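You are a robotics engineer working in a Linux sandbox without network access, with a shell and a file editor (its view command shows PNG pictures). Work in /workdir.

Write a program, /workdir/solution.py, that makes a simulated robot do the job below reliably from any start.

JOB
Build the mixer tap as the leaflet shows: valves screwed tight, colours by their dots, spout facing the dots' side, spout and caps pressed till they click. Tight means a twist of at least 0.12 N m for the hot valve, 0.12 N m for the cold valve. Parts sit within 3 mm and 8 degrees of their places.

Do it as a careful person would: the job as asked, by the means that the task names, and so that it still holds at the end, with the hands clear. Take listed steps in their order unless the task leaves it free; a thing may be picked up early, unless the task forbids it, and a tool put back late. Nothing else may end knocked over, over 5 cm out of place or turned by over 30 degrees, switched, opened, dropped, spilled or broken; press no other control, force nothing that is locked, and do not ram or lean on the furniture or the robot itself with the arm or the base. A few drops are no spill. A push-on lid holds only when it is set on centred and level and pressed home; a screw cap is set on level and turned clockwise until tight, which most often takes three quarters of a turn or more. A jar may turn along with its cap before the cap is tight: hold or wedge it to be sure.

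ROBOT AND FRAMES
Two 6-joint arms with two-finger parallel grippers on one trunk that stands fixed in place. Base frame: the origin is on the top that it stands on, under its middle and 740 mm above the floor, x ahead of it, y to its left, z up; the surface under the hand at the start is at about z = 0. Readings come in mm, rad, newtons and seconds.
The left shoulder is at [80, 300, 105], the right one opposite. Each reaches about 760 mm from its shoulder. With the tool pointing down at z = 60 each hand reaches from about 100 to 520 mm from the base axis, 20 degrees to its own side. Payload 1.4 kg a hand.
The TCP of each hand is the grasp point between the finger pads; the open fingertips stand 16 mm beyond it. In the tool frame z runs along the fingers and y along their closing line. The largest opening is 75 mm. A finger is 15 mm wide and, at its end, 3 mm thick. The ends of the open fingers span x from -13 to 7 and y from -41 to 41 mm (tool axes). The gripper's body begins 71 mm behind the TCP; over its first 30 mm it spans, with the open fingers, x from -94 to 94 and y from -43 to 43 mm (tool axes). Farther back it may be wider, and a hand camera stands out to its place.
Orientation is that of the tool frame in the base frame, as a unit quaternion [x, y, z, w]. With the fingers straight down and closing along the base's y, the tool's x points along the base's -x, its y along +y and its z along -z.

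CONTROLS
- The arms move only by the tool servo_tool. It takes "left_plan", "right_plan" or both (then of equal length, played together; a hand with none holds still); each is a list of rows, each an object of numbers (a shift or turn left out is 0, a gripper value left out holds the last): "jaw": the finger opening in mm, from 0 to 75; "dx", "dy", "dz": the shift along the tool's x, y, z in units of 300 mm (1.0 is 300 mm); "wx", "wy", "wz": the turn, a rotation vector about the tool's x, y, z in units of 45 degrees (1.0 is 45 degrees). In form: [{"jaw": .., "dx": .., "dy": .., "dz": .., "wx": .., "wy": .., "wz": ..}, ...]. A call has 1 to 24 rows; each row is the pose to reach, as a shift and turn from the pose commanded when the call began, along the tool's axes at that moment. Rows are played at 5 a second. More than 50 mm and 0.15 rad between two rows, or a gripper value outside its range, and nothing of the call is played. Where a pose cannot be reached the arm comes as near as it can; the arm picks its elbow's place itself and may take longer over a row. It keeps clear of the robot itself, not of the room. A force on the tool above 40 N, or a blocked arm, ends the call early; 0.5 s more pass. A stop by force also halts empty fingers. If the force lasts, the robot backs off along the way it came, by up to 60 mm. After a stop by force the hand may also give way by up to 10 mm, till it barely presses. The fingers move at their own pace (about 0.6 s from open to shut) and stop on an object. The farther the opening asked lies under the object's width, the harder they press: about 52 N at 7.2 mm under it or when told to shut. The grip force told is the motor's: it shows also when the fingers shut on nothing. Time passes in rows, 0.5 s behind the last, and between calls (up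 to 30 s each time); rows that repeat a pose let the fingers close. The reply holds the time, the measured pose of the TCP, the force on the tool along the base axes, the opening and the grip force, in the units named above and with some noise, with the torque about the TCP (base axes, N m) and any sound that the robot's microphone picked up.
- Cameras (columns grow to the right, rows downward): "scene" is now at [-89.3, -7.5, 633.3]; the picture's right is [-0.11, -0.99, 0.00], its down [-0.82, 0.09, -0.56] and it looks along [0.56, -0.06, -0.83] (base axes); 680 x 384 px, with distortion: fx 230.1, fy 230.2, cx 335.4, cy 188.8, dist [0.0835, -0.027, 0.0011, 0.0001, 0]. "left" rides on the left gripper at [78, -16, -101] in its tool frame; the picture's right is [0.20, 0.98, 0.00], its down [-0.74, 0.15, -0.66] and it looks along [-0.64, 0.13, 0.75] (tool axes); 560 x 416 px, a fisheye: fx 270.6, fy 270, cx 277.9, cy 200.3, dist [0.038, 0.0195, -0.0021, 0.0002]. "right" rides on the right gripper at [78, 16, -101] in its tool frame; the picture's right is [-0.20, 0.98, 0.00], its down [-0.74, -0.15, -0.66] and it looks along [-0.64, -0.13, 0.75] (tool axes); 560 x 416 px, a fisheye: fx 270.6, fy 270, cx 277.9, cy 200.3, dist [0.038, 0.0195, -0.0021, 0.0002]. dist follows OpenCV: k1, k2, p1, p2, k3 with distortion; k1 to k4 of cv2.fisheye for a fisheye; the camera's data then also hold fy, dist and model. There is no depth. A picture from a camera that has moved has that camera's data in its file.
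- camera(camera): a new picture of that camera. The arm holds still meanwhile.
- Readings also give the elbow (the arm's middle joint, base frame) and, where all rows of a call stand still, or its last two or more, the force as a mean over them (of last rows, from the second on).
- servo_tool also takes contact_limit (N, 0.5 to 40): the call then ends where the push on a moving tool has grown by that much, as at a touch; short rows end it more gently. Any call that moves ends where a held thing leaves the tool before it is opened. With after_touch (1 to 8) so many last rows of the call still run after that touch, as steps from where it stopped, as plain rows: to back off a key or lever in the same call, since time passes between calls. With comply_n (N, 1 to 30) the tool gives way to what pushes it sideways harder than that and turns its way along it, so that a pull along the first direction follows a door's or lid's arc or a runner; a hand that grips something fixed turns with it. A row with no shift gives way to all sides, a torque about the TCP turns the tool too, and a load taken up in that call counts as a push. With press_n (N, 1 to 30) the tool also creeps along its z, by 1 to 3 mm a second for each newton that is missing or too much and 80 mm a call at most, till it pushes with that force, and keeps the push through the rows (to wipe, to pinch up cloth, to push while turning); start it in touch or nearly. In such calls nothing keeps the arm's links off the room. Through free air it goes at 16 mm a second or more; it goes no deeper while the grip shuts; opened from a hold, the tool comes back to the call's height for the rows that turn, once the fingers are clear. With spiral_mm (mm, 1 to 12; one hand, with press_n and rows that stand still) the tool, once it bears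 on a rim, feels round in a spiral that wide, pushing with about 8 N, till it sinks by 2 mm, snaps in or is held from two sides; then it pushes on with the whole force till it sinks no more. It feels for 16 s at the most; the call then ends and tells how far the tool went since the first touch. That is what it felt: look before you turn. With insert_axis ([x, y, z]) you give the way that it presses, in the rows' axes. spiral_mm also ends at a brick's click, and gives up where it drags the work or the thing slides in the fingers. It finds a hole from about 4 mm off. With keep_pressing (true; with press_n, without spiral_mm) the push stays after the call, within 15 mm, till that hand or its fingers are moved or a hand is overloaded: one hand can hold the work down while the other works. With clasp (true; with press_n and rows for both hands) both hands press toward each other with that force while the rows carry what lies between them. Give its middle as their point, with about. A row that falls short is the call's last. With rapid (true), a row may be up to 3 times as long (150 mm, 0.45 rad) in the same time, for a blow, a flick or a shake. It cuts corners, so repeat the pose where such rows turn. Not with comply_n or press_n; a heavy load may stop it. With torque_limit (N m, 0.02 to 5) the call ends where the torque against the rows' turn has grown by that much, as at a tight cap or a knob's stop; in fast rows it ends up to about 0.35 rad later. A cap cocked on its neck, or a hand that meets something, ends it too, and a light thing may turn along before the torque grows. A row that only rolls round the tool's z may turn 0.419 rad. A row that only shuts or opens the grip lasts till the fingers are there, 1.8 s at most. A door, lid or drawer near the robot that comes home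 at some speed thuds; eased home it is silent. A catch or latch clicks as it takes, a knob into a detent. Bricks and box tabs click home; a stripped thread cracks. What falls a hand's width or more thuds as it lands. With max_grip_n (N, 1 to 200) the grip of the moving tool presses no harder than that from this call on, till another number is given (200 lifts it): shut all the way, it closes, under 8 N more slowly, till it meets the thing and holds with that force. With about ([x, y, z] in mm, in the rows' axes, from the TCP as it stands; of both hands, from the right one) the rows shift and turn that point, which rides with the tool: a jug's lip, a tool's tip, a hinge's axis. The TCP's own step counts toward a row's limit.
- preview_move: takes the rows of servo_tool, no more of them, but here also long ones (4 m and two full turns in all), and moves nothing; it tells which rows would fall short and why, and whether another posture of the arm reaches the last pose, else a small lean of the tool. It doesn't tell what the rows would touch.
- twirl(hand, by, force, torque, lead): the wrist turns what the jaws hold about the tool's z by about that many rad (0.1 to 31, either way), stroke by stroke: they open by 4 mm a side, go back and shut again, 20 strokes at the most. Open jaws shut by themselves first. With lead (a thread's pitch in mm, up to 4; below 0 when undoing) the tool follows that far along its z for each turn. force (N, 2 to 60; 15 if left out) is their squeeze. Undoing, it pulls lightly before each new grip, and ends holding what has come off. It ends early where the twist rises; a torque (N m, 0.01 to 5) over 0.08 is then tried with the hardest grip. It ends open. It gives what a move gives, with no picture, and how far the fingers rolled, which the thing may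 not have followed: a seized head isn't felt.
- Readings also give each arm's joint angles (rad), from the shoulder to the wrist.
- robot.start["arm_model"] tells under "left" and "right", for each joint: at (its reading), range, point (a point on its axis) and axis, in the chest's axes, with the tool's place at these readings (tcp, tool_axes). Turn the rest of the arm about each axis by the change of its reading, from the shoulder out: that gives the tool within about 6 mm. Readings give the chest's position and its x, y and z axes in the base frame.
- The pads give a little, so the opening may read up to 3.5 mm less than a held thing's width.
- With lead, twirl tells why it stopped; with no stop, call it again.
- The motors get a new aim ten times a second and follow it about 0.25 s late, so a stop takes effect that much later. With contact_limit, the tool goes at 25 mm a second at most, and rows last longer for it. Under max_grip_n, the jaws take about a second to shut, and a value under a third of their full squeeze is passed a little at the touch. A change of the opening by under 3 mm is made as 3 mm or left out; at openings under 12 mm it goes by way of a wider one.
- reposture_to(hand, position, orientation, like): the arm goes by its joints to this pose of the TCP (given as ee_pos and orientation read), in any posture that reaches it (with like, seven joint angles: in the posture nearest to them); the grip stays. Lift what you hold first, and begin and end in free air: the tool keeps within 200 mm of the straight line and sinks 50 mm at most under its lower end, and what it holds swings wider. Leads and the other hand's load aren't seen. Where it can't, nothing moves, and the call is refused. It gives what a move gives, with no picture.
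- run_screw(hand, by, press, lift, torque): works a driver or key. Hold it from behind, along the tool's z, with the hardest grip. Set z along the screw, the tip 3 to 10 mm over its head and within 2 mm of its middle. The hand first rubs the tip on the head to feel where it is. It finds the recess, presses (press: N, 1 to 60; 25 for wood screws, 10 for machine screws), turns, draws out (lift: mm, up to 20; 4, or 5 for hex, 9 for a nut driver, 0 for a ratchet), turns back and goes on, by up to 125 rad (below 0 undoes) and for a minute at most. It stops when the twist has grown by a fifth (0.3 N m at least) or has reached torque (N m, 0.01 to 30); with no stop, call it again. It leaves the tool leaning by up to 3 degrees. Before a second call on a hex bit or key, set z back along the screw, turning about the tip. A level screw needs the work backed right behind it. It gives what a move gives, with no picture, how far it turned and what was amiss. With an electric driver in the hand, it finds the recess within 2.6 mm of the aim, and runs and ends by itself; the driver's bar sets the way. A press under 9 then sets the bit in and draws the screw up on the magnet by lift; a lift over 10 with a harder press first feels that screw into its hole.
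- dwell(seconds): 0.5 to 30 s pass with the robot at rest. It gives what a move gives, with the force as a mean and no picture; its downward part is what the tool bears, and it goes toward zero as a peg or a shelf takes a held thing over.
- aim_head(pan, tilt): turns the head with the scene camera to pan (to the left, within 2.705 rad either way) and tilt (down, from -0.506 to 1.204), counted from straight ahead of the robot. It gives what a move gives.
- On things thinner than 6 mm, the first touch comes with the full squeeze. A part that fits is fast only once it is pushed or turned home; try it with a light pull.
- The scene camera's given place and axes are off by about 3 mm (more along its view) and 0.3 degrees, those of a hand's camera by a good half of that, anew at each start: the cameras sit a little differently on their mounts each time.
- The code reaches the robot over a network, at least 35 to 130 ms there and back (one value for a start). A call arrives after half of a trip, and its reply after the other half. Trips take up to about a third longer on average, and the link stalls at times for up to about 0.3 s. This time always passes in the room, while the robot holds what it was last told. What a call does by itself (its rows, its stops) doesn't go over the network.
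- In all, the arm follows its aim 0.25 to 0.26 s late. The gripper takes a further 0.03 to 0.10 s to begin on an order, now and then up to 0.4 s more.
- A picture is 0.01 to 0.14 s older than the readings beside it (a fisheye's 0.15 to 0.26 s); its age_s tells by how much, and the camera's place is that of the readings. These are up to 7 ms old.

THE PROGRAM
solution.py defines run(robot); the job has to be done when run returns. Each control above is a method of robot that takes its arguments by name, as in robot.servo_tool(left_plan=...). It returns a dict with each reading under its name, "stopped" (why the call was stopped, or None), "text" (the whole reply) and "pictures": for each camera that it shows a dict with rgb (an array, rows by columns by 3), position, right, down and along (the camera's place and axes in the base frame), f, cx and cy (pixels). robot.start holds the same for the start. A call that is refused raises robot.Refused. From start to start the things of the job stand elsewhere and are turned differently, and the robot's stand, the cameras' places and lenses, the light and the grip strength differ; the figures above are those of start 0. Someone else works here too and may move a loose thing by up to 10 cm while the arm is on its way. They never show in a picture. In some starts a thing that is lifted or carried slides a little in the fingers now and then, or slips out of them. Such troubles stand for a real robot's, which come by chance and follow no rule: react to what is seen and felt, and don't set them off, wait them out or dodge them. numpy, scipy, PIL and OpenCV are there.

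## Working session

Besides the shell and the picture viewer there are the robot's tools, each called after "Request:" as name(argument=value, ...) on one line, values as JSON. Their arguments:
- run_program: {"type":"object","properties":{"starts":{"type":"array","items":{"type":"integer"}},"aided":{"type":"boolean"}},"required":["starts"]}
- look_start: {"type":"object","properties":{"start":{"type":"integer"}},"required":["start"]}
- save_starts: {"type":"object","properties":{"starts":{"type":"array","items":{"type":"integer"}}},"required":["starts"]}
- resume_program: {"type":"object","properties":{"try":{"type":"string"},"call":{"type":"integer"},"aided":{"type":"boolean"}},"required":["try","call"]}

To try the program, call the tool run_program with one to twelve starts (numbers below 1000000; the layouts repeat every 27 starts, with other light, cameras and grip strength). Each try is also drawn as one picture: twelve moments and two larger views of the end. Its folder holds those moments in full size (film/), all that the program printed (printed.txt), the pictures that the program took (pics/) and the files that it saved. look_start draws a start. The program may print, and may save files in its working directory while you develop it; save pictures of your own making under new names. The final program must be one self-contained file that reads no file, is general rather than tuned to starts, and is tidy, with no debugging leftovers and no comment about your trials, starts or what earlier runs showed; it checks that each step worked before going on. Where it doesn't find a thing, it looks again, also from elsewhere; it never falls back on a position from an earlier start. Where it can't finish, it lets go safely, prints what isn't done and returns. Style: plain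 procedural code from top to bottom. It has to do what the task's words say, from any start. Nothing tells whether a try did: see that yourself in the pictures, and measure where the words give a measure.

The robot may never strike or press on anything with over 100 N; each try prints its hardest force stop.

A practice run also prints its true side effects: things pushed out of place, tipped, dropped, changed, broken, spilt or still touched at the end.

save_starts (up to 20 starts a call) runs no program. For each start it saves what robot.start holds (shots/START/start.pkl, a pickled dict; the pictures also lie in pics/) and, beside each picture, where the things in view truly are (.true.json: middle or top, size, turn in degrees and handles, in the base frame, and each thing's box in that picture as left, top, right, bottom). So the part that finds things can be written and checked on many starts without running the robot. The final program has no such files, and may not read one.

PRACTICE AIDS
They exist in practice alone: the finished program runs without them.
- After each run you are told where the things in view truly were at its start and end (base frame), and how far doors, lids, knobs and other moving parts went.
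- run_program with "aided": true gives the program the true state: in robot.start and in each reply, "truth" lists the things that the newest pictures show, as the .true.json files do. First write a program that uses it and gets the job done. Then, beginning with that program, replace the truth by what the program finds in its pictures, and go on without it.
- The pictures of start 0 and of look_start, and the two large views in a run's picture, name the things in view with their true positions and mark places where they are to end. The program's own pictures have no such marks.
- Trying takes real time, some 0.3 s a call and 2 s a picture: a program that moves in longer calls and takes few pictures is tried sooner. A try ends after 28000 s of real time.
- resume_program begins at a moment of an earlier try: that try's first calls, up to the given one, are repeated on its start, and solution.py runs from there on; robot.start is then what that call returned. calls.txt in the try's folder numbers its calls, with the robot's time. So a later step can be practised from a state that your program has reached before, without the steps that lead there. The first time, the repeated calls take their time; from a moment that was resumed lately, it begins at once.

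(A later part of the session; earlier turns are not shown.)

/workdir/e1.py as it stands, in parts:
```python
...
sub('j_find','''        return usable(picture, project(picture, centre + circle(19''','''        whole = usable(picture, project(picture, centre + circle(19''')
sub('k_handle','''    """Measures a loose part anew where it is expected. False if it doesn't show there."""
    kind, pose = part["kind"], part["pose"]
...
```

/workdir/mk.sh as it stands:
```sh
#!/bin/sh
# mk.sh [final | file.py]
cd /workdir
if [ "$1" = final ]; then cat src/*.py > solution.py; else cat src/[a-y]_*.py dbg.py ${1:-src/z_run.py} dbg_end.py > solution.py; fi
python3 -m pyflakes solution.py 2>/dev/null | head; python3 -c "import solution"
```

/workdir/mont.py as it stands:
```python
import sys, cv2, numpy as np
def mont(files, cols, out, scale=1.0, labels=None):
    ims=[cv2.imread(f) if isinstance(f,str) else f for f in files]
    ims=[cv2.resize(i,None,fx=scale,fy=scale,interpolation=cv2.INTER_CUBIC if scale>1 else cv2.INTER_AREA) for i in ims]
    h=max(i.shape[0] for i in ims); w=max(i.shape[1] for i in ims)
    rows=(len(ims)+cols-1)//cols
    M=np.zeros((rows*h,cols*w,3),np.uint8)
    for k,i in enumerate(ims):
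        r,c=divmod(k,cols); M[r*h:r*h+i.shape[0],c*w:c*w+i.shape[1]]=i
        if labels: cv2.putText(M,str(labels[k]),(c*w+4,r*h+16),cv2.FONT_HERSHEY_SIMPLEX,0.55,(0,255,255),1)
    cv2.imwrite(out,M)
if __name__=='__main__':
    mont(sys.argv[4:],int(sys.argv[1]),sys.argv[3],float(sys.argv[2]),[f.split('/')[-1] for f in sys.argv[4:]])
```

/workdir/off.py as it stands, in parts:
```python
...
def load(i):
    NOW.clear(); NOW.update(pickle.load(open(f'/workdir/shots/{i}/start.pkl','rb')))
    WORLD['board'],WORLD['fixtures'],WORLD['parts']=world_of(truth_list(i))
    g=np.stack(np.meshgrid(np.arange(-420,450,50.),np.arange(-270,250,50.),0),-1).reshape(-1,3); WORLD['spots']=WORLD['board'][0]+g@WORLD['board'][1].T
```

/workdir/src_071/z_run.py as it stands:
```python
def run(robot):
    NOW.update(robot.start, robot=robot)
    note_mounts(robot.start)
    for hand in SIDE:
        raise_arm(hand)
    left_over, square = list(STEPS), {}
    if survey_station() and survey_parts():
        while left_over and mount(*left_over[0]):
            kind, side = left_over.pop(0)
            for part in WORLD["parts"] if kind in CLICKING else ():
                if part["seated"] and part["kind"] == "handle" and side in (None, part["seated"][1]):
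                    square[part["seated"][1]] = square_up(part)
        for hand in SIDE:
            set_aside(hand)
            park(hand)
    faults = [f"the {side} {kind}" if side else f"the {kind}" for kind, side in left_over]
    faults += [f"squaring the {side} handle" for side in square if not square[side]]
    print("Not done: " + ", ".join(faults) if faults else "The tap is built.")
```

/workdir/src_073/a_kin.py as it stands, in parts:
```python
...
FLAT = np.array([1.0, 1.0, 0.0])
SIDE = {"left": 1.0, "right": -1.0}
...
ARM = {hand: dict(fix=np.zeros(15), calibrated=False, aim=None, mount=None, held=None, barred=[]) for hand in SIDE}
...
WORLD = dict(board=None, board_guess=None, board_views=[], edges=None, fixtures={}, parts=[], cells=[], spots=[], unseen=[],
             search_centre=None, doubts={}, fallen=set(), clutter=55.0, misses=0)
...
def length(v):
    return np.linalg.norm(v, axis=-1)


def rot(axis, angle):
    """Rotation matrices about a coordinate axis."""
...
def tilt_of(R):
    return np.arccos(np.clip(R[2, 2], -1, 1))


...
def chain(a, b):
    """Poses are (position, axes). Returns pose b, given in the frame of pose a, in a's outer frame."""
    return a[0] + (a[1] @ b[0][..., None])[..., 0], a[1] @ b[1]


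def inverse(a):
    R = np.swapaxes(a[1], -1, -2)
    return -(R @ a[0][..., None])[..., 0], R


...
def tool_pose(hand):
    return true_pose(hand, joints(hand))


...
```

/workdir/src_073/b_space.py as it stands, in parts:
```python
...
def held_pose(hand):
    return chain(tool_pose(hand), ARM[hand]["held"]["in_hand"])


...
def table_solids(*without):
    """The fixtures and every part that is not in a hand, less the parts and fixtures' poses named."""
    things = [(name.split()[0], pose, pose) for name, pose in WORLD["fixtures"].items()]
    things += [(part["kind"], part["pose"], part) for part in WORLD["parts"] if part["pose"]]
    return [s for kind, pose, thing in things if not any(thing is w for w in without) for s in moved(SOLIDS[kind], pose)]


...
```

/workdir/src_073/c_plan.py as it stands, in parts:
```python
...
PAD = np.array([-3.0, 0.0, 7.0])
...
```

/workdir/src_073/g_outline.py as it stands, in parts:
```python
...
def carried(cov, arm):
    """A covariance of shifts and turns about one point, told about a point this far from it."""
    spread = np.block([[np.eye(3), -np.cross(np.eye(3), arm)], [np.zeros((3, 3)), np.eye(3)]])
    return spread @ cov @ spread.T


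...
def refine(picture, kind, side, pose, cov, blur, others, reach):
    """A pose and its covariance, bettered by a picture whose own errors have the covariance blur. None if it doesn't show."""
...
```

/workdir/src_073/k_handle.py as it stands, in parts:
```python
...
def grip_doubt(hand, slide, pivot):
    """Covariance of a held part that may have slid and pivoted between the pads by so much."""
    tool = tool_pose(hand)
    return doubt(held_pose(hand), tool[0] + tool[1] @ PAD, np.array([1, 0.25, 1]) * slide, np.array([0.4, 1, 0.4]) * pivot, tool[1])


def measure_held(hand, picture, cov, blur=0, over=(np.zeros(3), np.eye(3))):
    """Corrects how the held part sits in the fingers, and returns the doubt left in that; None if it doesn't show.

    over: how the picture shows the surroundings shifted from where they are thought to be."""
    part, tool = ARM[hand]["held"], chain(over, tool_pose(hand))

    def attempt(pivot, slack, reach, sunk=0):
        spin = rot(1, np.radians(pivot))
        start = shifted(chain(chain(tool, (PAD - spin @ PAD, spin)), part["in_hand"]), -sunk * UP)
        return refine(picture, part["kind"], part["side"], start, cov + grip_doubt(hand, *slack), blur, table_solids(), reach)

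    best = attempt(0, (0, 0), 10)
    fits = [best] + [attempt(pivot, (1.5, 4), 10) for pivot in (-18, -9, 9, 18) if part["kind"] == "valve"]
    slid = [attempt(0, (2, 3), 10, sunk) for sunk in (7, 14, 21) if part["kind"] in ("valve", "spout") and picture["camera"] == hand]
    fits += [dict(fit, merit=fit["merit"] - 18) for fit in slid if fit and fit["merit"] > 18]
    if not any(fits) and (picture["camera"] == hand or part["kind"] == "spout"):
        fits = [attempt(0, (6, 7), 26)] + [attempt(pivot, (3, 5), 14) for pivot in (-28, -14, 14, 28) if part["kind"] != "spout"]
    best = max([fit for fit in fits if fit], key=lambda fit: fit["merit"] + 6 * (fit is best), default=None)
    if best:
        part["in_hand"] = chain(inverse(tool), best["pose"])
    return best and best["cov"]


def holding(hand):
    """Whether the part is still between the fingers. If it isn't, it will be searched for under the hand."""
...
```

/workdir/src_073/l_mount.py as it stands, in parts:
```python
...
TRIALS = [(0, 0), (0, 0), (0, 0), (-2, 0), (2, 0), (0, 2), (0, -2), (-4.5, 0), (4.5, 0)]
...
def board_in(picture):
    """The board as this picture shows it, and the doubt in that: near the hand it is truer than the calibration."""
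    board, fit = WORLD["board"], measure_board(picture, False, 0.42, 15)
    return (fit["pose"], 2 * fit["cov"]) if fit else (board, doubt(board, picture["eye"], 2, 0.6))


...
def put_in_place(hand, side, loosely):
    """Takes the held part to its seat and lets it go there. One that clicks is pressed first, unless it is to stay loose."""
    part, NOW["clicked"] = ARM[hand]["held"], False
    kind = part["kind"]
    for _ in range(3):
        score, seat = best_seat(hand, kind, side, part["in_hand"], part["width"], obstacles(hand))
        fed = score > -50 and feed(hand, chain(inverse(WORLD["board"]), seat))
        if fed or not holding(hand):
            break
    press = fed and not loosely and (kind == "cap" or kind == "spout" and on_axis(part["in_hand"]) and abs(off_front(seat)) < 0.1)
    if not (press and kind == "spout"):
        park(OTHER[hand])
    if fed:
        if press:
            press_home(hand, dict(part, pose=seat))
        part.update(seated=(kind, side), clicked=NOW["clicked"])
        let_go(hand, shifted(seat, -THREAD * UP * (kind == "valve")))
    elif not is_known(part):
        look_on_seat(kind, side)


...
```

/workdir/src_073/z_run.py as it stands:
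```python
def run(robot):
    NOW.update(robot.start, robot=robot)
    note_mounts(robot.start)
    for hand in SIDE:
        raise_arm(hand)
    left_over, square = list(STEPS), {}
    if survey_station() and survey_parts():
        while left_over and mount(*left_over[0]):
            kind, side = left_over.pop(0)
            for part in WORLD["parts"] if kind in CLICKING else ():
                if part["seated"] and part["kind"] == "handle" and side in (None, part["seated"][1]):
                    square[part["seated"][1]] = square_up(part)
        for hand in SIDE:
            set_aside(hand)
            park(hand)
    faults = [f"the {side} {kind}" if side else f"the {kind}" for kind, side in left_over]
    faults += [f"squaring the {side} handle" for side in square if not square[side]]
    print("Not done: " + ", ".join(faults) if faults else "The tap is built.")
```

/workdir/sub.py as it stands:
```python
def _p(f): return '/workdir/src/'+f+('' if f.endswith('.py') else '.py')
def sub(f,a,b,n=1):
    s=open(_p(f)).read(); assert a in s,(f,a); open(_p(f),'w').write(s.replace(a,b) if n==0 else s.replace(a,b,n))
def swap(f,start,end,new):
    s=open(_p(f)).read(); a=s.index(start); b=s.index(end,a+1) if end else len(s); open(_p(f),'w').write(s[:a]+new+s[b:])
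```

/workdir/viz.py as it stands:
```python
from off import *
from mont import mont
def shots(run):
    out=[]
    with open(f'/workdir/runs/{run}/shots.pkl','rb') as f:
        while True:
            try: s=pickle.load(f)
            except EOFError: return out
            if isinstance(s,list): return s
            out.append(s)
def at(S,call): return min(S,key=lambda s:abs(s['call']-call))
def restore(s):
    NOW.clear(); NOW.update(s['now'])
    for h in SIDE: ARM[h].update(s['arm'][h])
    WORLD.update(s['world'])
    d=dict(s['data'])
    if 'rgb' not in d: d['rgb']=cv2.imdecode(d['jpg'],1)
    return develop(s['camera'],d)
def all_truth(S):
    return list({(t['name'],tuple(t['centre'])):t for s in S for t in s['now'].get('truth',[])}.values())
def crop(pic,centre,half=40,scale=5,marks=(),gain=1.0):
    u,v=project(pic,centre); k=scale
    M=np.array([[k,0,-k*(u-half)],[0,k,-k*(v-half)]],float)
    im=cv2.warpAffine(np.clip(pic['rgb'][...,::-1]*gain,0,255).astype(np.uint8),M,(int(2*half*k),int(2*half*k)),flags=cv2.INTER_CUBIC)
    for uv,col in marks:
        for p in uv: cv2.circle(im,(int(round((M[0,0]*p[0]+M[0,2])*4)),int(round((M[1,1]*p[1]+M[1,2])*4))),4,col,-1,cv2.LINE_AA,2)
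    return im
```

```bash
cd /workdir && cat > /tmp/pv2.py <<'E'
import sys; sys.path.insert(0,'/workdir')
from viz import *
rows=[]
for run in sys.argv[2:]:
  S=[s for s in shots(run) if 'feed' in s['tag'] and any(s['arm'][h]['held'] and s['arm'][h]['held']['kind']=='handle' for h in SIDE)][:40]
  for s in S:
    p=restore(s); hand=[h for h in SIDE if ARM[h]['held']][0]; part=ARM[hand]['held']
    board=WORLD['board']; seen,blur=board_in(p); over=chain(seen,inverse(board)); blur=carried(blur,held_pose(hand)[0]-seen[0])
    tool=chain(over,tool_pose(hand)); out=[]
    for pivot in (0,-18,-9,9,18):
        spin=rot(1,np.radians(pivot)); start=chain(chain(tool,(PAD-spin@PAD,spin)),part['in_hand'])
        f=refine(p,part['kind'],part['side'],start,grip_doubt(hand,1.5,2)+(grip_doubt(hand,1.5,4) if pivot else 0),blur,table_solids(),10)
        out.append((f['merit'],np.degrees(tilt_of(f['pose'][1]))) if f else (-99,0))
    t=[t['tilt'] for t in s['now'].get('truth',[]) if 'handle' in t['name'] and length((np.array(t['centre'])-tool[0])*FLAT)<50]
    if t: rows.append((run,s['call'],s['camera']==hand,t[0],np.array(out)))
pickle.dump(rows,open(sys.argv[1],'wb'))
E
(python3 /tmp/pv2.py /tmp/pa.pkl $(cd runs; ls -d 073_start*) &  python3 /tmp/pv2.py /tmp/pb.pkl $(cd runs; ls -d 062_start*); wait); python3 - <<'E'
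import pickle,numpy as np
R=pickle.load(open('/tmp/pa.pkl','rb'))+pickle.load(open('/tmp/pb.pkl','rb'))
for own in (True,False):
  for bonus in (4,6,8,10,12):
    fp=tn=tp=fn=0
    for run,c,o,t,m in R:
        if o!=own: continue
        k=np.argmax(m[:,0]+bonus*(np.arange(5)==0)); err=abs(m[k,1]-t); err0=abs(m[0,1]-t)
        if err0<5: fp+=err>6; tn+=err<=6
        elif err0>7: tp+=err<6; fn+=err>=6
    print('own' if own else 'oth',bonus,'fp',fp,'tn',tn,'tp',tp,'fn',fn)
for run,c,o,t,m in R:
    k=np.argmax(m[:,0]+6*(np.arange(5)==0))
    if k and not run.endswith('121') or (abs(m[0,1]-t)>7 and not run.endswith('121')): print(run,c,o,t,m.round().astype(int).tolist())
E
```

```text
own 4 fp 6 tn 163 tp 17 fn 3
own 6 fp 6 tn 163 tp 15 fn 5
own 8 fp 2 tn 167 tp 15 fn 5
own 10 fp 0 tn 169 tp 14 fn 6
own 12 fp 0 tn 169 tp 10 fn 10
oth 4 fp 14 tn 78 tp 12 fn 8
oth 6 fp 13 tn 79 tp 10 fn 10
oth 8 fp 7 tn 85 tp 7 fn 13
oth 10 fp 5 tn 87 tp 7 fn 13
oth 12 fp 3 tn 89 tp 7 fn 13
073_start116 531 False 2 [[15, 1], [13, 15], [23, 5], [25, 9], [19, 22]]
073_start116 551 False 1 [[-99, 0], [13, 16], [23, 8], [25, 10], [19, 18]]
073_start118 648 True 2 [[38, 1], [-99, 0], [34, 5], [47, 5], [39, 12]]
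073_start118 649 True 2 [[37, 1], [16, 17], [36, 5], [45, 5], [38, 11]]
073_start119 448 False 0 [[21, 1], [13, 13], [19, 9], [28, 10], [22, 12]]
073_start122 451 False 1 [[18, 2], [17, 21], [27, 9], [14, 10], [15, 16]]
073_start123 415 False 0 [[20, 1], [-99, 0], [27, 8], [-99, 0], [-99, 0]]
073_start124 515 True 1 [[23, 1], [-99, 0], [19, 7], [32, 9], [24, 17]]
073_start124 516 True 1 [[25, 1], [-99, 0], [19, 7], [33, 8], [26, 17]]
073_start125 460 True 2 [[36, 1], [21, 18], [33, 5], [44, 3], [29, 14]]
073_start125 461 True 2 [[39, 0], [19, 18], [34, 5], [45, 3], [30, 14]]
062_start100 510 True 1 [[29, 1], [27, 11], [38, 6], [30, 6], [20, 16]]
062_start101 555 True 1 [[35, 1], [-99, 0], [42, 3], [29, 5], [19, 15]]
062_start102 502 False 1 [[15, 0], [11, 15], [22, 11], [10, 8], [8, 11]]
062_start102 595 False 1 [[29, 0], [24, 18], [23, 9], [36, 7], [35, 18]]
062_start92 510 False 1 [[15, 1], [20, 21], [15, 7], [20, 11], [22, 17]]
062_start93 497 False 2 [[14, 1], [18, 14], [20, 8], [21, 7], [8, 16]]
062_start93 543 False 1 [[9, 0], [11, 20], [-99, 0], [17, 8], [12, 10]]
062_start94 457 False 0 [[13, 0], [16, 18], [16, 11], [21, 6], [13, 12]]
062_start95 362 True 2 [[31, 0], [19, 13], [31, 6], [39, 10], [28, 20]]
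062_start95 363 True 2 [[30, 0], [18, 17], [27, 6], [38, 10], [28, 20]]
062_start95 369 True 2 [[41, 1], [19, 18], [47, 4], [32, 6], [28, 18]]
062_start95 417 False 1 [[38, 3], [37, 17], [49, 8], [38, 5], [21, 17]]
062_start95 421 False 0 [[44, 0], [42, 18], [51, 11], [34, 9], [28, 13]]
062_start95 434 True 17 [[18, 3], [-99, 0], [22, 11], [21, 6], [32, 16]]
062_start95 435 False 17 [[48, 1], [35, 18], [41, 4], [63, 9], [63, 18]]
062_start95 438 True 19 [[-99, 0], [-99, 0], [25, 5], [24, 11], [38, 19]]
062_start95 439 False 19 [[32, 0], [23, 17], [35, 8], [51, 12], [40, 18]]
062_start95 443 True 19 [[24, 0], [20, 18], [30, 6], [27, 7], [30, 18]]
062_start95 444 False 19 [[29, 1], [22, 19], [31, 8], [52, 15], [46, 17]]
062_start95 459 True 16 [[18, 1], [18, 18], [29, 8], [23, 7], [37, 15]]
062_start95 460 False 16 [[47, 16], [50, 1], [62, 7], [48, 23], [49, 28]]
062_start95 471 False 2 [[22, 1], [34, 17], [41, 10], [37, 4], [29, 15]]
062_start95 489 False 0 [[43, 1], [26, 18], [26, 5], [51, 4], [42, 7]]
062_start95 493 False 2 [[25, 0], [25, 16], [38, 10], [41, 7], [-99, 0]]
062_start95 508 True 24 [[-99, 0], [-99, 0], [-99, 0], [15, 13], [19, 17]]
062_start95 509 False 24 [[33, 1], [23, 15], [37, 4], [50, 11], [53, 18]]
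062_start95 512 True 25 [[-99, 0], [-99, 0], [15, 11], [16, 9], [25, 18]]
062_start95 513 False 25 [[51, 25], [46, 12], [52, 19], [59, 29], [52, 31]]
062_start97 562 True 1 [[17, 0], [-99, 0], [15, 6], [25, 7], [22, 18]]
062_start97 563 True 1 [[18, 1], [-99, 0], [14, 6], [24, 7], [20, 18]]
062_start97 586 False 1 [[-99, 0], [-99, 0], [-99, 0], [9, 6], [-99, 0]]
```

```bash
cd /workdir && grep -A1 "passed its limit\|blocked\|leant" runs/05[0-9]_*/log.txt runs/06[0-4]*/log.txt runs/07[23]*/log.txt | sed 's/(the readings.*//; s/  */ /g; s/runs.//; s/log.txt//; s/stopped in row/row/; s/the force on the tool passed its limit at//' | grep -v "^--" | cut -c1-150; ls -d runs/05[0-9]_* runs/06[0-4]* runs/07[23]* | wc -l
```

```text
050_start14/: 529 STOP row 2 (left hand):  40 N 
050_start14/- 529 grip 38.9 at [ 172.2 -223.5 22.9] F [-1.7 4. 1. ] w 38.9
051_start23/: 274 STOP row 2 (left hand):  53 N 
051_start23/- 276 pick_up -> False 
051_start25/: 324 STOP row 7 (left hand):  40 N 
051_start25/- 324 drag -> None 
051_start27/: 500 STOP row 2 (left hand):  44 N 
051_start27/- 500 lower left [307.5 101.6 104. ] t134 3 -> False at [305.4 100.9 126.1] F [-1.6 3.5 7. ] w 33.8
051_start37/: 795 STOP row 2 (right hand):  43 N 
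051_start37/- 795 SOUND heard: snap
051_start43/: 223 STOP row 2 (left hand):  40 N 
051_start43/- 224 grip 38.6 at [193.4 36.2 30.3] F [-0.9 0.2 3.3] w 38.6
051_start43/: 875 STOP row 2 (left hand):  48 N 
051_start43/- 875 SOUND heard: snap
052_start1/: 404 STOP row 2 (left hand):  45 N 
052_start1/- 405 observe own -> None b0.5 foot [75.9 -5.8 46.4] t0.6 y104.4 [76.6 -2. 82. ] y-104 t0
052_start43/: 204 STOP row 2 (left hand):  40 N 
052_start43/- 204 grip 38.6 at [189.8 34.9 31.2] F [1.2 0.1 4.1] w 38.6
052_start43/: 884 STOP row 2 (left hand):  42 N 
052_start43/- 884 press_home -> None at [440.3 4.4 106.8] F [ 2.1 -3.4 0.7] w 18.2
052_start8/: 119 STOP row 3 (right hand):  46 N 
052_start8/- 119 lower right [352.7 -87.2 15.5] t134 6 [-0.7 0. 0.7] 8 -> False at [348.6 -87.8 18.5] F [-9.6 -3.4 13.2] w 33.4
053_start12/: 253 STOP row 2 (left hand):  40 N 
053_start12/- 253 push at [ 383.3 -240.4 123.9] F [-2.8 4.9 6.1] w 18.2 turn 
053_start16/: 125 STOP row 4 (left hand):  42 N 
053_start16/- 128 lower left [497.1 187.5 27.3] t165 -> False at [498.9 187.7 57.2] F [ 1.8 -0.2 13. ] w 16.7
053_start3/: 798 STOP row 2 (left hand):  48 N 
053_start3/- 798 lower left [235.7 168.9 62.5] t161 -> False at [233.4 166.8 71.1] F [-0.3 3. 16.1] w 9.8
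053_start3/: 866 STOP row 3 (left hand):  51 N 
053_start3/- 868 drag -> None 
053_start3/: 892 STOP row 2 (left hand):  47 N 
053_start3/- 892 lower left [211.2 184.4 54.6] t164 -> False at [205.8 181.8 64.5] F [-1.8 1.8 11.1] w 0.4
053_start3/: 948 STOP row 3 (left hand):  44 N 
053_start3/- 948 lower left [205.3 195.9 52.7] t171 -> False at [202.4 199.7 60. ] F [-0.8 3.4 10.4] w 0.0
053_start3/:1065 STOP row 2 (left hand):  61 N 
053_start3/-1067 drag -> None 
054_start71/: 716 STOP row 2 (right hand):  40 N 
054_start71/- 716 press_home -> None at [320.2 108.3 125.9] F [2.4 1.3 1.6] w 18.2
062_start98/: 799 STOP row 2 (right hand):  40 N 
062_start98/- 799 press_home -> None at [321.2 110.3 124.4] F [1.6 2.3 0.9] w 18.2
073_start120/: 649 STOP row 15 (left hand):  40 N 
073_start120/- 649 at stop [('at [ 425.4 -181.8 71.6] F [-9.7 8.1 -2.4] w 75.0', [-0.01, 0.01, 0.02])]
073_start123/: 248 STOP row 2 (left hand):  47 N 
073_start123/- 248 at stop [('at [261.4 59.1 75.5] F [-7.6 0.4 4.8] w 23.6', [0.24, -0.01, 0.08])]
073_start125/: 682 STOP row 2 (right hand):  40 N 
073_start125/- 682 at stop [('at [321.5 109. 123.5] F [1.6 1.1 1.7] w 18.1', [-0.09, 0.06, 0.11])]
124
```

```bash
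cd /workdir && sed -n 1,140p src/b_space.py
```

```text
# ------------------------------------------------------------------ shapes

# A part's frame has its origin under its foot and z along its axis. The spout's outlet lies toward -y.
# The board's frame has x from the red dot to the blue one, and the dots toward -y.
SOCKET_X = {"hot": -75.0, "cold": 75.0, None: 0.0}
SOCKET_TOP = 61.0
STEPS = [(kind, side) for kind in ("valve", "cover", "handle", "cap") for side in ("hot", "cold")] + [("spout", None)]
SEAT_Z = {"valve": 42.0, "cover": 62.0, "handle": 88.5, "cap": 106.5, "spout": 43.0}
STEM_TOP = 112.0
BLOCK_HOLES = (-40.0, 40.0)
HOLE_FLOOR = 7.0
ARC_CENTRE = np.array([0, -45, 105.2])
SPOUT_ARC = ARC_CENTRE + rot(0, np.linspace(0, np.pi, 19)) @ [0, 45, 0]
SPOUT_LINE = np.vstack([[0, 0, 35], SPOUT_ARC[::3], [0, -90, 80.6]])
MIDDLES = {"valve": 35 * UP, "cover": 13 * UP, "handle": 8.5 * UP, "cap": 6 * UP, "spout": np.array([0, -35, 80.0])}
# The height of a part's middle when it lies on its side, and its tilt then.
ON_SIDE = {"cover": (18.3, 90), "cap": (9.3, 90), "spout": (12.7, 93)}


def middle(kind, pose):
    return pose[0] + pose[1] @ MIDDLES[kind]


def with_middle(kind, point, axes):
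    return point - axes @ MIDDLES[kind], axes


def on_side(kind, spot, yaw, way):
    """The pose of a part that has tipped over one way or the other on a spot of the table."""
    height, tilt = ON_SIDE[kind]
    return with_middle(kind, spot + height * UP, rot(2, yaw) @ rot(1, way * np.radians(tilt)))


def is_upright(pose):
    return tilt_of(pose[1]) < 0.5


def solid(centre, half, R=np.eye(3), radius=0.0):
    """A box, grown by a radius across its z: also an upright cylinder."""
    return np.asarray(centre, float), np.asarray(half, float), R, float(radius)


def rod(a, b, radius):
    a, b = np.asarray(a, float), np.asarray(b, float)
    return solid((a + b) / 2, [0, 0, length(b - a) / 2], turn_onto(UP, b - a), radius)


def column(low, high, radius, x=0.0, y=0.0):
    return solid([x, y, (low + high) / 2], [0, 0, (high - low) / 2], radius=radius)


def moved(solids, pose):
    return [(pose[0] + pose[1] @ c, half, pose[1] @ R, radius) for c, half, R, radius in solids]


def solid_distance(shape, P):
    centre, half, R, radius = shape
    q = np.abs((P - centre) @ R) - half
    x, y, z = q[..., 0], q[..., 1], q[..., 2]
    across = np.hypot(np.maximum(x, 0), np.maximum(y, 0)) + np.minimum(np.maximum(x, y), 0) - radius
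    return np.hypot(np.maximum(across, 0), np.maximum(z, 0)) + np.minimum(np.maximum(across, z), 0)


SOLIDS = {
    "valve": [column(0, 19, 9), column(19, 34, 12), column(34, 46, 6.5), column(46, 70, 3.2)],
    "cover": [column(0, 18, 18.5), column(18, 26, 14)],
    "handle": [column(0, 17, 11), rod([-29, 0, 8.5], [29, 0, 8.5], 6), rod([0, -29, 8.5], [0, 29, 8.5], 6)],
    "cap": [column(0, 12.5, 9.5)],
    "spout": [column(0, 19.5, 10), column(19.5, 36, 16)] + [rod(a, b, 10) for a, b in zip(SPOUT_LINE, SPOUT_LINE[1:])],
    "board": [solid([0, 0, 7.5], [134.5, 54.4, 7.5]), solid([0, 0, 25.5], [100, 26, 10.5])]
             + [column(30, SOCKET_TOP, 19, x) for x in SOCKET_X.values()],
    "block": [solid([0, 0, 13], [75, 30, 13])],
    "stand": [solid([0, 0, 13], [35, 30, 13]), solid([0, -68, 3], [19.5, 39, 3]), column(0, 82, 8, 0, -90)],
    "leaflet": [solid([0, -24, 130], [210, 10, 150], rot(0, -0.468)), solid([0, 25, 50], [210, 72, 50]),
                solid([0, 35, 160], [210, 42, 70])],
    "wall": [solid([0, 300, 400], [2000, 300, 600])],
}
# Balls (x, y, z, radius) that fill a part while it is carried.
BALLS = {
    "valve": np.array([[0, 0, z, r] for z, r in ((6, 9), (14, 9), (26, 12), (40, 7), (52, 5), (65, 5))], float),
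    "cover": np.array([[x, y, 11, 11] for x, y in ((8, 0), (-8, 0), (0, 8), (0, -8))] + [[0, 0, 14, 13]], float),
    "handle": np.array([[x, y, 8.5, 8] for x, y in ((0, 0), (22, 0), (-22, 0), (0, 22), (0, -22))], float),
    "cap": np.array([[x, y, 6, 6] for x, y in ((4, 0), (-4, 0), (0, 4), (0, -4))], float),
    "spout": np.array([[0, 0, 9, 10], [0, 0, 26, 16], [0, 0, 55, 11], [0, 0, 80, 11], [0, -90, 85, 12]]
                      + [[*p, 12] for p in SPOUT_LINE[1:-1]], float),
}
POST = [column(0, 35, 50), column(0, 110, 38), rod([-3, 0, 100], [-180, 0, 640], 22)]
HEAD = [column(600, 720, 60, -130)]
FINGER = np.array([(x, r, z, r) for z, r, back, count in (
    (14.5, 1.5, -11, 4), (9, 2, -18, 5), (2, 2.5, -25, 5), (-6, 3.5, -33, 5), (-15, 5, -42, 4), (-26, 7, -54, 4),
    (-38, 10, -74, 4), (-52, 14, -99, 4)) for x in np.linspace(5 - r, back + r, count)])
ARM_RADII = np.array([39.0] * 5 + [37.0] * 5 + [45.0, 37.0, 37.0, 37.0])


def tool_balls(hand, jaw):
    """Balls that fill the fingers, the gripper's body and the camera, in the tool frame."""
    finger, s = FINGER + [0, jaw / 2, 0, 0], SIDE[hand]
    body = [(x, y, -72, 12) for x in (-90, -65, -37, -9) for y in (-39, -13, 13, 39)]
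    body += [(-44, 0, z, 31) for z in (-100, -125, -150, -175)] + [(-86, 0, -95, 18), (85, -17 * s, -105, 18)]
    body += [(85 - d, -17 * s * (1 - d / 130), -105 - 0.15 * d, 7) for d in (22, 36, 50, 64, 78, 92)]
    return np.vstack([finger, finger * [1, -1, 1, 1], body])


def arm_balls(hand, q, fix=None):
    fix = ARM[hand]["fix"] if fix is None else fix
    pose, (shoulder, elbow, wrist, knuckle, link) = forward(hand, q + fix[:6])
    knee = wrist - 245 * (link @ rot(1, -q[..., 3]))[..., 2]
    points = [shoulder + t * (elbow - shoulder) for t in (0.2, 0.4, 0.6, 0.8, 1)]
    points += [knee + t * (wrist - knee) for t in (0, 0.2, 0.4, 0.6, 0.8, 1)]
    points += [wrist + 35 * link[..., 2], knuckle - 55 * link[..., 0], knuckle - 78 * link[..., 0]]
    share = np.linspace(0, 1, len(points))[:, None]
    return shifted(pose, fix[6:9]), np.stack(points, -2) + share * fix[6:9]


def arm_mount(hand):
    return [column(0, 150, 68, *arm_foot(hand)[:2]), solid(arm_foot(hand), [48, 118, 62])]


def hand_solids(hand):
    """The gripper's body and fingers, in the tool frame."""
    return [solid([-46, 0, -122], [54, 60, 74])] + [
        solid([5 - wide, sign * (opening(hand) / 2 + thick), z], [wide, thick, high]) for sign in (-1, 1)
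        for wide, thick, z, high in ((12, 2, 8, 8), (21, 4, -9, 9), (40, 10, -33, 15))]


def arm_solids(hand, q):
    tool, A = arm_balls(hand, q)
    camera = rod([0, 0, -115], [104, -17 * SIDE[hand], -105], 22)
    return ([rod(A[0], A[4], 40), rod(A[5], A[10], 42), rod(A[10], A[13], 45)] + moved(hand_solids(hand) + [camera], tool)
            + [solid(a, [0, 0, 40], radius=40) for a in A[[4, 5, 10, 13]]])


def held_pose(hand):
    return chain(tool_pose(hand), ARM[hand]["held"]["in_hand"])


def held_solids(hands=SIDE):
    return [s for hand in hands if ARM[hand]["held"] for s in moved(SOLIDS[ARM[hand]["held"]["kind"]], held_pose(hand))]
```

```bash
cd /workdir && sed -n 154,302p src/b_space.py
```

```text
def load_balls(kind, in_hand):
    balls = BALLS[kind].copy()
    balls[:, :3] = in_hand[0] + balls[:, :3] @ in_hand[1].T
    return balls


def least_gap(P, radii, solids):
    """For each row of balls, the least gap to the solids near it."""
    gap, low, high = np.full(len(P), 999.0), P.min(1) - 90, P.max(1) + 90
    for shape in solids:
        extent = np.abs(shape[2]) @ (shape[1] + shape[3] * FLAT)
        near = np.nonzero(((low < shape[0] + extent) & (high > shape[0] - extent)).all(1))[0]
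        if len(near):
            gap[near] = np.minimum(gap[near], (solid_distance(shape, P[near]) - radii).min(1))
    return gap


def body_gap(hand, tool, radii, arm):
    """The least gap between the balls of a tool and of its arm, the arm's mount and the post."""
    few = np.r_[0, 2 * len(FINGER) - 1, 2 * len(FINGER):2 * len(FINGER) + 16:3, 2 * len(FINGER) + 16:len(radii)]
    return np.min([least_gap(tool, radii, POST + HEAD + arm_mount(hand)), least_gap(arm, ARM_RADII + 20, POST + HEAD),
                   (length(tool[:, few, None] - arm[:, None, :8]) - radii[few, None] - ARM_RADII[:8]).min((1, 2))], 0)


def clearance(hand, q, jaw, solids, load=None, slack=0.01, on_table=False):
    """The tool's height over the table, and the arm's least gap to all else. slack widens the tool far from the TCP.

    The robot guards its body by the motors' readings, and can't steer the wrist across the arm's upright axis."""
    q, bare = np.atleast_2d(q), tool_balls(hand, jaw)
    balls = bare if load is None else np.vstack([bare, load])
    (p, R), arm = arm_balls(hand, q)
    tool, radii = p[:, None] + balls[:, :3] @ R.transpose(0, 2, 1), balls[:, 3] + slack * length(balls[:, :3])
    height = (tool[..., 2] - radii + 4 * on_table * (np.arange(len(balls)) < 2 * len(FINGER))).min(1)
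    gap = body_gap(hand, tool, radii, arm)
    near = gap < 70
    if near.any():
        (p, R), links = arm_balls(hand, q[near], np.zeros(15))
        gap[near] = np.minimum(gap[near], body_gap(hand, p[:, None] + bare[:, :3] @ R.transpose(0, 2, 1), bare[:, 3], links) - 7)
    out = ((forward(hand, q)[1][3] - arm_foot(hand)) * rot(2, -SIDE[hand] * q[:, 0])[..., 0]).sum(1)
    gaps = [gap, out - 30, (arm[..., 2] - ARM_RADII).min(1), least_gap(tool, radii, solids), least_gap(arm, ARM_RADII, solids)]
    return np.c_[height, np.min(gaps, 0)]


# ------------------------------------------------------------------ paths through free air

LEVERS = np.array([600, 550, 450, 260, 200, 130.0])
RANDOM = np.random.default_rng(1)


def joint_line(a, b):
    count = int(np.ceil(np.abs((b - a) * LEVERS).sum() / 20)) + 1
    return a + np.linspace(0, 1, count + 1)[:, None] * (b - a)


def way_cost(hand, corners):
    """The length of the tool's way, which counts for more high up and at the table's edge."""
    Q = np.vstack([joint_line(a, b) for a, b in zip(corners, corners[1:])])
    P = true_pose(hand, Q)[0]
    steps = length(np.diff(P, axis=0)) + 0.25 * length(np.diff(Q, axis=0) * LEVERS)
    return steps @ (1 + P[1:, 2] / 120 + 3 * ~on_table(P[1:], 80)) + 25 * len(corners)


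def search_path(start, goal, free):
    """Joins two postures by two random trees through postures that are free. None if they don't meet."""
    def grow(tree, toward, limit):
        i = np.argmin(length((np.array(tree[0]) - toward) * LEVERS))
        Q = joint_line(tree[0][i], toward)
        good = free(Q[:limit])
        count = len(good) if good.all() else np.argmin(good) - 1
        if count < 2:
            return False, None
        tree[0].append(Q[count - 1])
        tree[1].append(i)
        return count == len(Q), Q[count - 1]

    low = np.maximum(JOINT_LOW + 0.1, np.minimum(start, goal) - 0.9)
    high = np.minimum(JOINT_HIGH - 0.1, np.maximum(start, goal) + 0.9)
    low[2] = max(low[2], FORE_BEND + 0.2)
    trees = [([start], [-1]), ([goal], [-1])]
    for step in range(700):
        tree, other = trees[step % 2], trees[1 - step % 2]
        nearby = tree[0][RANDOM.integers(len(tree[0]))] + RANDOM.normal(0, 0.2, 6)
        new = grow(tree, RANDOM.uniform(low, high) if step % 3 else np.clip(nearby, low, high), 25)[1]
        if new is not None and grow(other, new, None)[0]:
            break
    else:
        return None
    halves = []
    for nodes, parents in trees:
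        i, half = len(nodes) - 1, []
        while i >= 0:
            half.append(nodes[i])
            i = parents[i]
        halves.append(half)
    return halves[0][::-1] + halves[1][1:]


def cut_corners(path, joined):
    for _ in range(30):
        if len(path) > 2:
            i, j = np.sort(RANDOM.choice(len(path) - 1, 2, replace=False))
            a, b = (path[k] + RANDOM.random() * (path[k + 1] - path[k]) for k in (i, j))
            if joined(a, b):
                path = path[:i + 1] + [a, b] + path[j + 1:]
    corners, i = path[:1], 0
    while i < len(path) - 1:
        i = next((j for j in range(len(path) - 1, i + 1, -1) if joined(path[i], path[j])), i + 1)
        corners.append(path[i])
    return corners


def draw_tight(hand, path, joined):
    """Moves and adds corners wherever that makes a path shorter and lower."""
    cost = way_cost(hand, path)
    for _ in range(400):
        i = RANDOM.integers(1, len(path))
        j = i + (i < len(path) - 1 and RANDOM.random() < 0.8)
        halfway = (path[i - 1] + path[j]) / 2
        corner = halfway + (path[i] - halfway) * (j - i) * RANDOM.uniform(0.6, 1.1) + RANDOM.normal(0, RANDOM.uniform(5, 50) / LEVERS)
        trial = path[:i] + [corner] + path[j:]
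        trial_cost = way_cost(hand, trial)
        if trial_cost < cost - 2 and joint_room(hand, corner) > 0.08 and joined(path[i - 1], corner) and joined(corner, path[j]):
            path, cost = trial, trial_cost
    return path


def plan_path(hand, start, goal, jaw, solids, load, margin, slack):
    """Corners of a joint path that keeps the margin, or near its ends what gap the ends have. A load is carried short and low."""
    ends = np.array([start, goal])
    end_gaps = clearance(hand, ends, jaw, solids, load, slack)

    def free(Q):
        near_ends = (end_gaps - 1.5 + length((Q[:, None] - ends) * LEVERS)[..., None] * [0.3, 0.12]).min(1)
        return (clearance(hand, Q, jaw, solids, load, slack) >= np.minimum([margin + WORLD["clutter"], margin], near_ends)).all(1)

    def joined(a, b):
        Q = joint_line(a, b)
        return free(Q[2::5]).all() and free(Q).all() if len(Q) > 12 else free(Q).all()

    paths = [[start, goal]] if joined(start, goal) else []
    for _ in range(0 if paths else 1 if load is None else 4):
        path = search_path(start, goal, free)
        if not path:
            break
        paths.append(cut_corners(path, joined))
    path = min(paths, key=lambda path: way_cost(hand, path), default=None)
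    return path if load is None or not path else draw_tight(hand, path, joined)
```

```bash
cd /workdir && cat > ed.py <<'E'
from sub import *
sub('k_handle','''    fits = [best] + [attempt(pivot, (1.5, 4), 10) for pivot in (-18, -9, 9, 18) if part["kind"] == "valve"]
    slid = [attempt(0, (2, 3), 10, sunk) for sunk in (7, 14, 21) if part["kind"] in ("valve", "spout") and picture["camera"] == hand]
    fits += [dict(fit, merit=fit["merit"] - 18) for fit in slid if fit and fit["merit"] > 18]
    if not any(fits) and (picture["camera"] == hand or part["kind"] == "spout"):
        fits = [attempt(0, (6, 7), 26)] + [attempt(pivot, (3, 5), 14) for pivot in (-28, -14, 14, 28) if part["kind"] != "spout"]
''','''    pivoted = [attempt(pivot, (1.5, 4), 10) for pivot in (-18, -9, 9, 18) if kind == "valve" or kind == "handle" and own]
    slid = [attempt(0, (2, 3), 10, sunk) for sunk in (7, 14, 21) if kind in ("valve", "spout") and own]
    fits = [best] + [dict(fit, merit=fit["merit"] - 4 * (kind == "handle")) for fit in pivoted if fit]
    fits += [dict(fit, merit=fit["merit"] - 18) for fit in slid if fit and fit["merit"] > 18]
    if not any(fits) and (own or kind == "spout"):
        fits = [attempt(0, (6, 7), 26)] + [attempt(pivot, (3, 5), 14) for pivot in (-28, -14, 14, 28) if kind != "spout"]
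''')
sub('k_handle','''    part, tool = ARM[hand]["held"], chain(over, tool_pose(hand))
''','''    part, tool = ARM[hand]["held"], chain(over, tool_pose(hand))
    kind, own = part["kind"], picture["camera"] == hand
''')
sub('k_handle','return refine(picture, part["kind"], part["side"], start,','return refine(picture, kind, part["side"], start,')
sub('l_mount','''    kind = part["kind"]
    for _ in range(3):
        score, seat''','''    kind, misses = part["kind"], WORLD["misses"]
    for _ in range(3):
        score, seat''')
sub('l_mount','''        if fed or not holding(hand):
            break''','''        if fed or not holding(hand) or kind != "spout" and WORLD["misses"] >= misses + len(TRIALS):
            break''')
E
python3 ed.py && ./mk.sh
```

```text
(no output)
```

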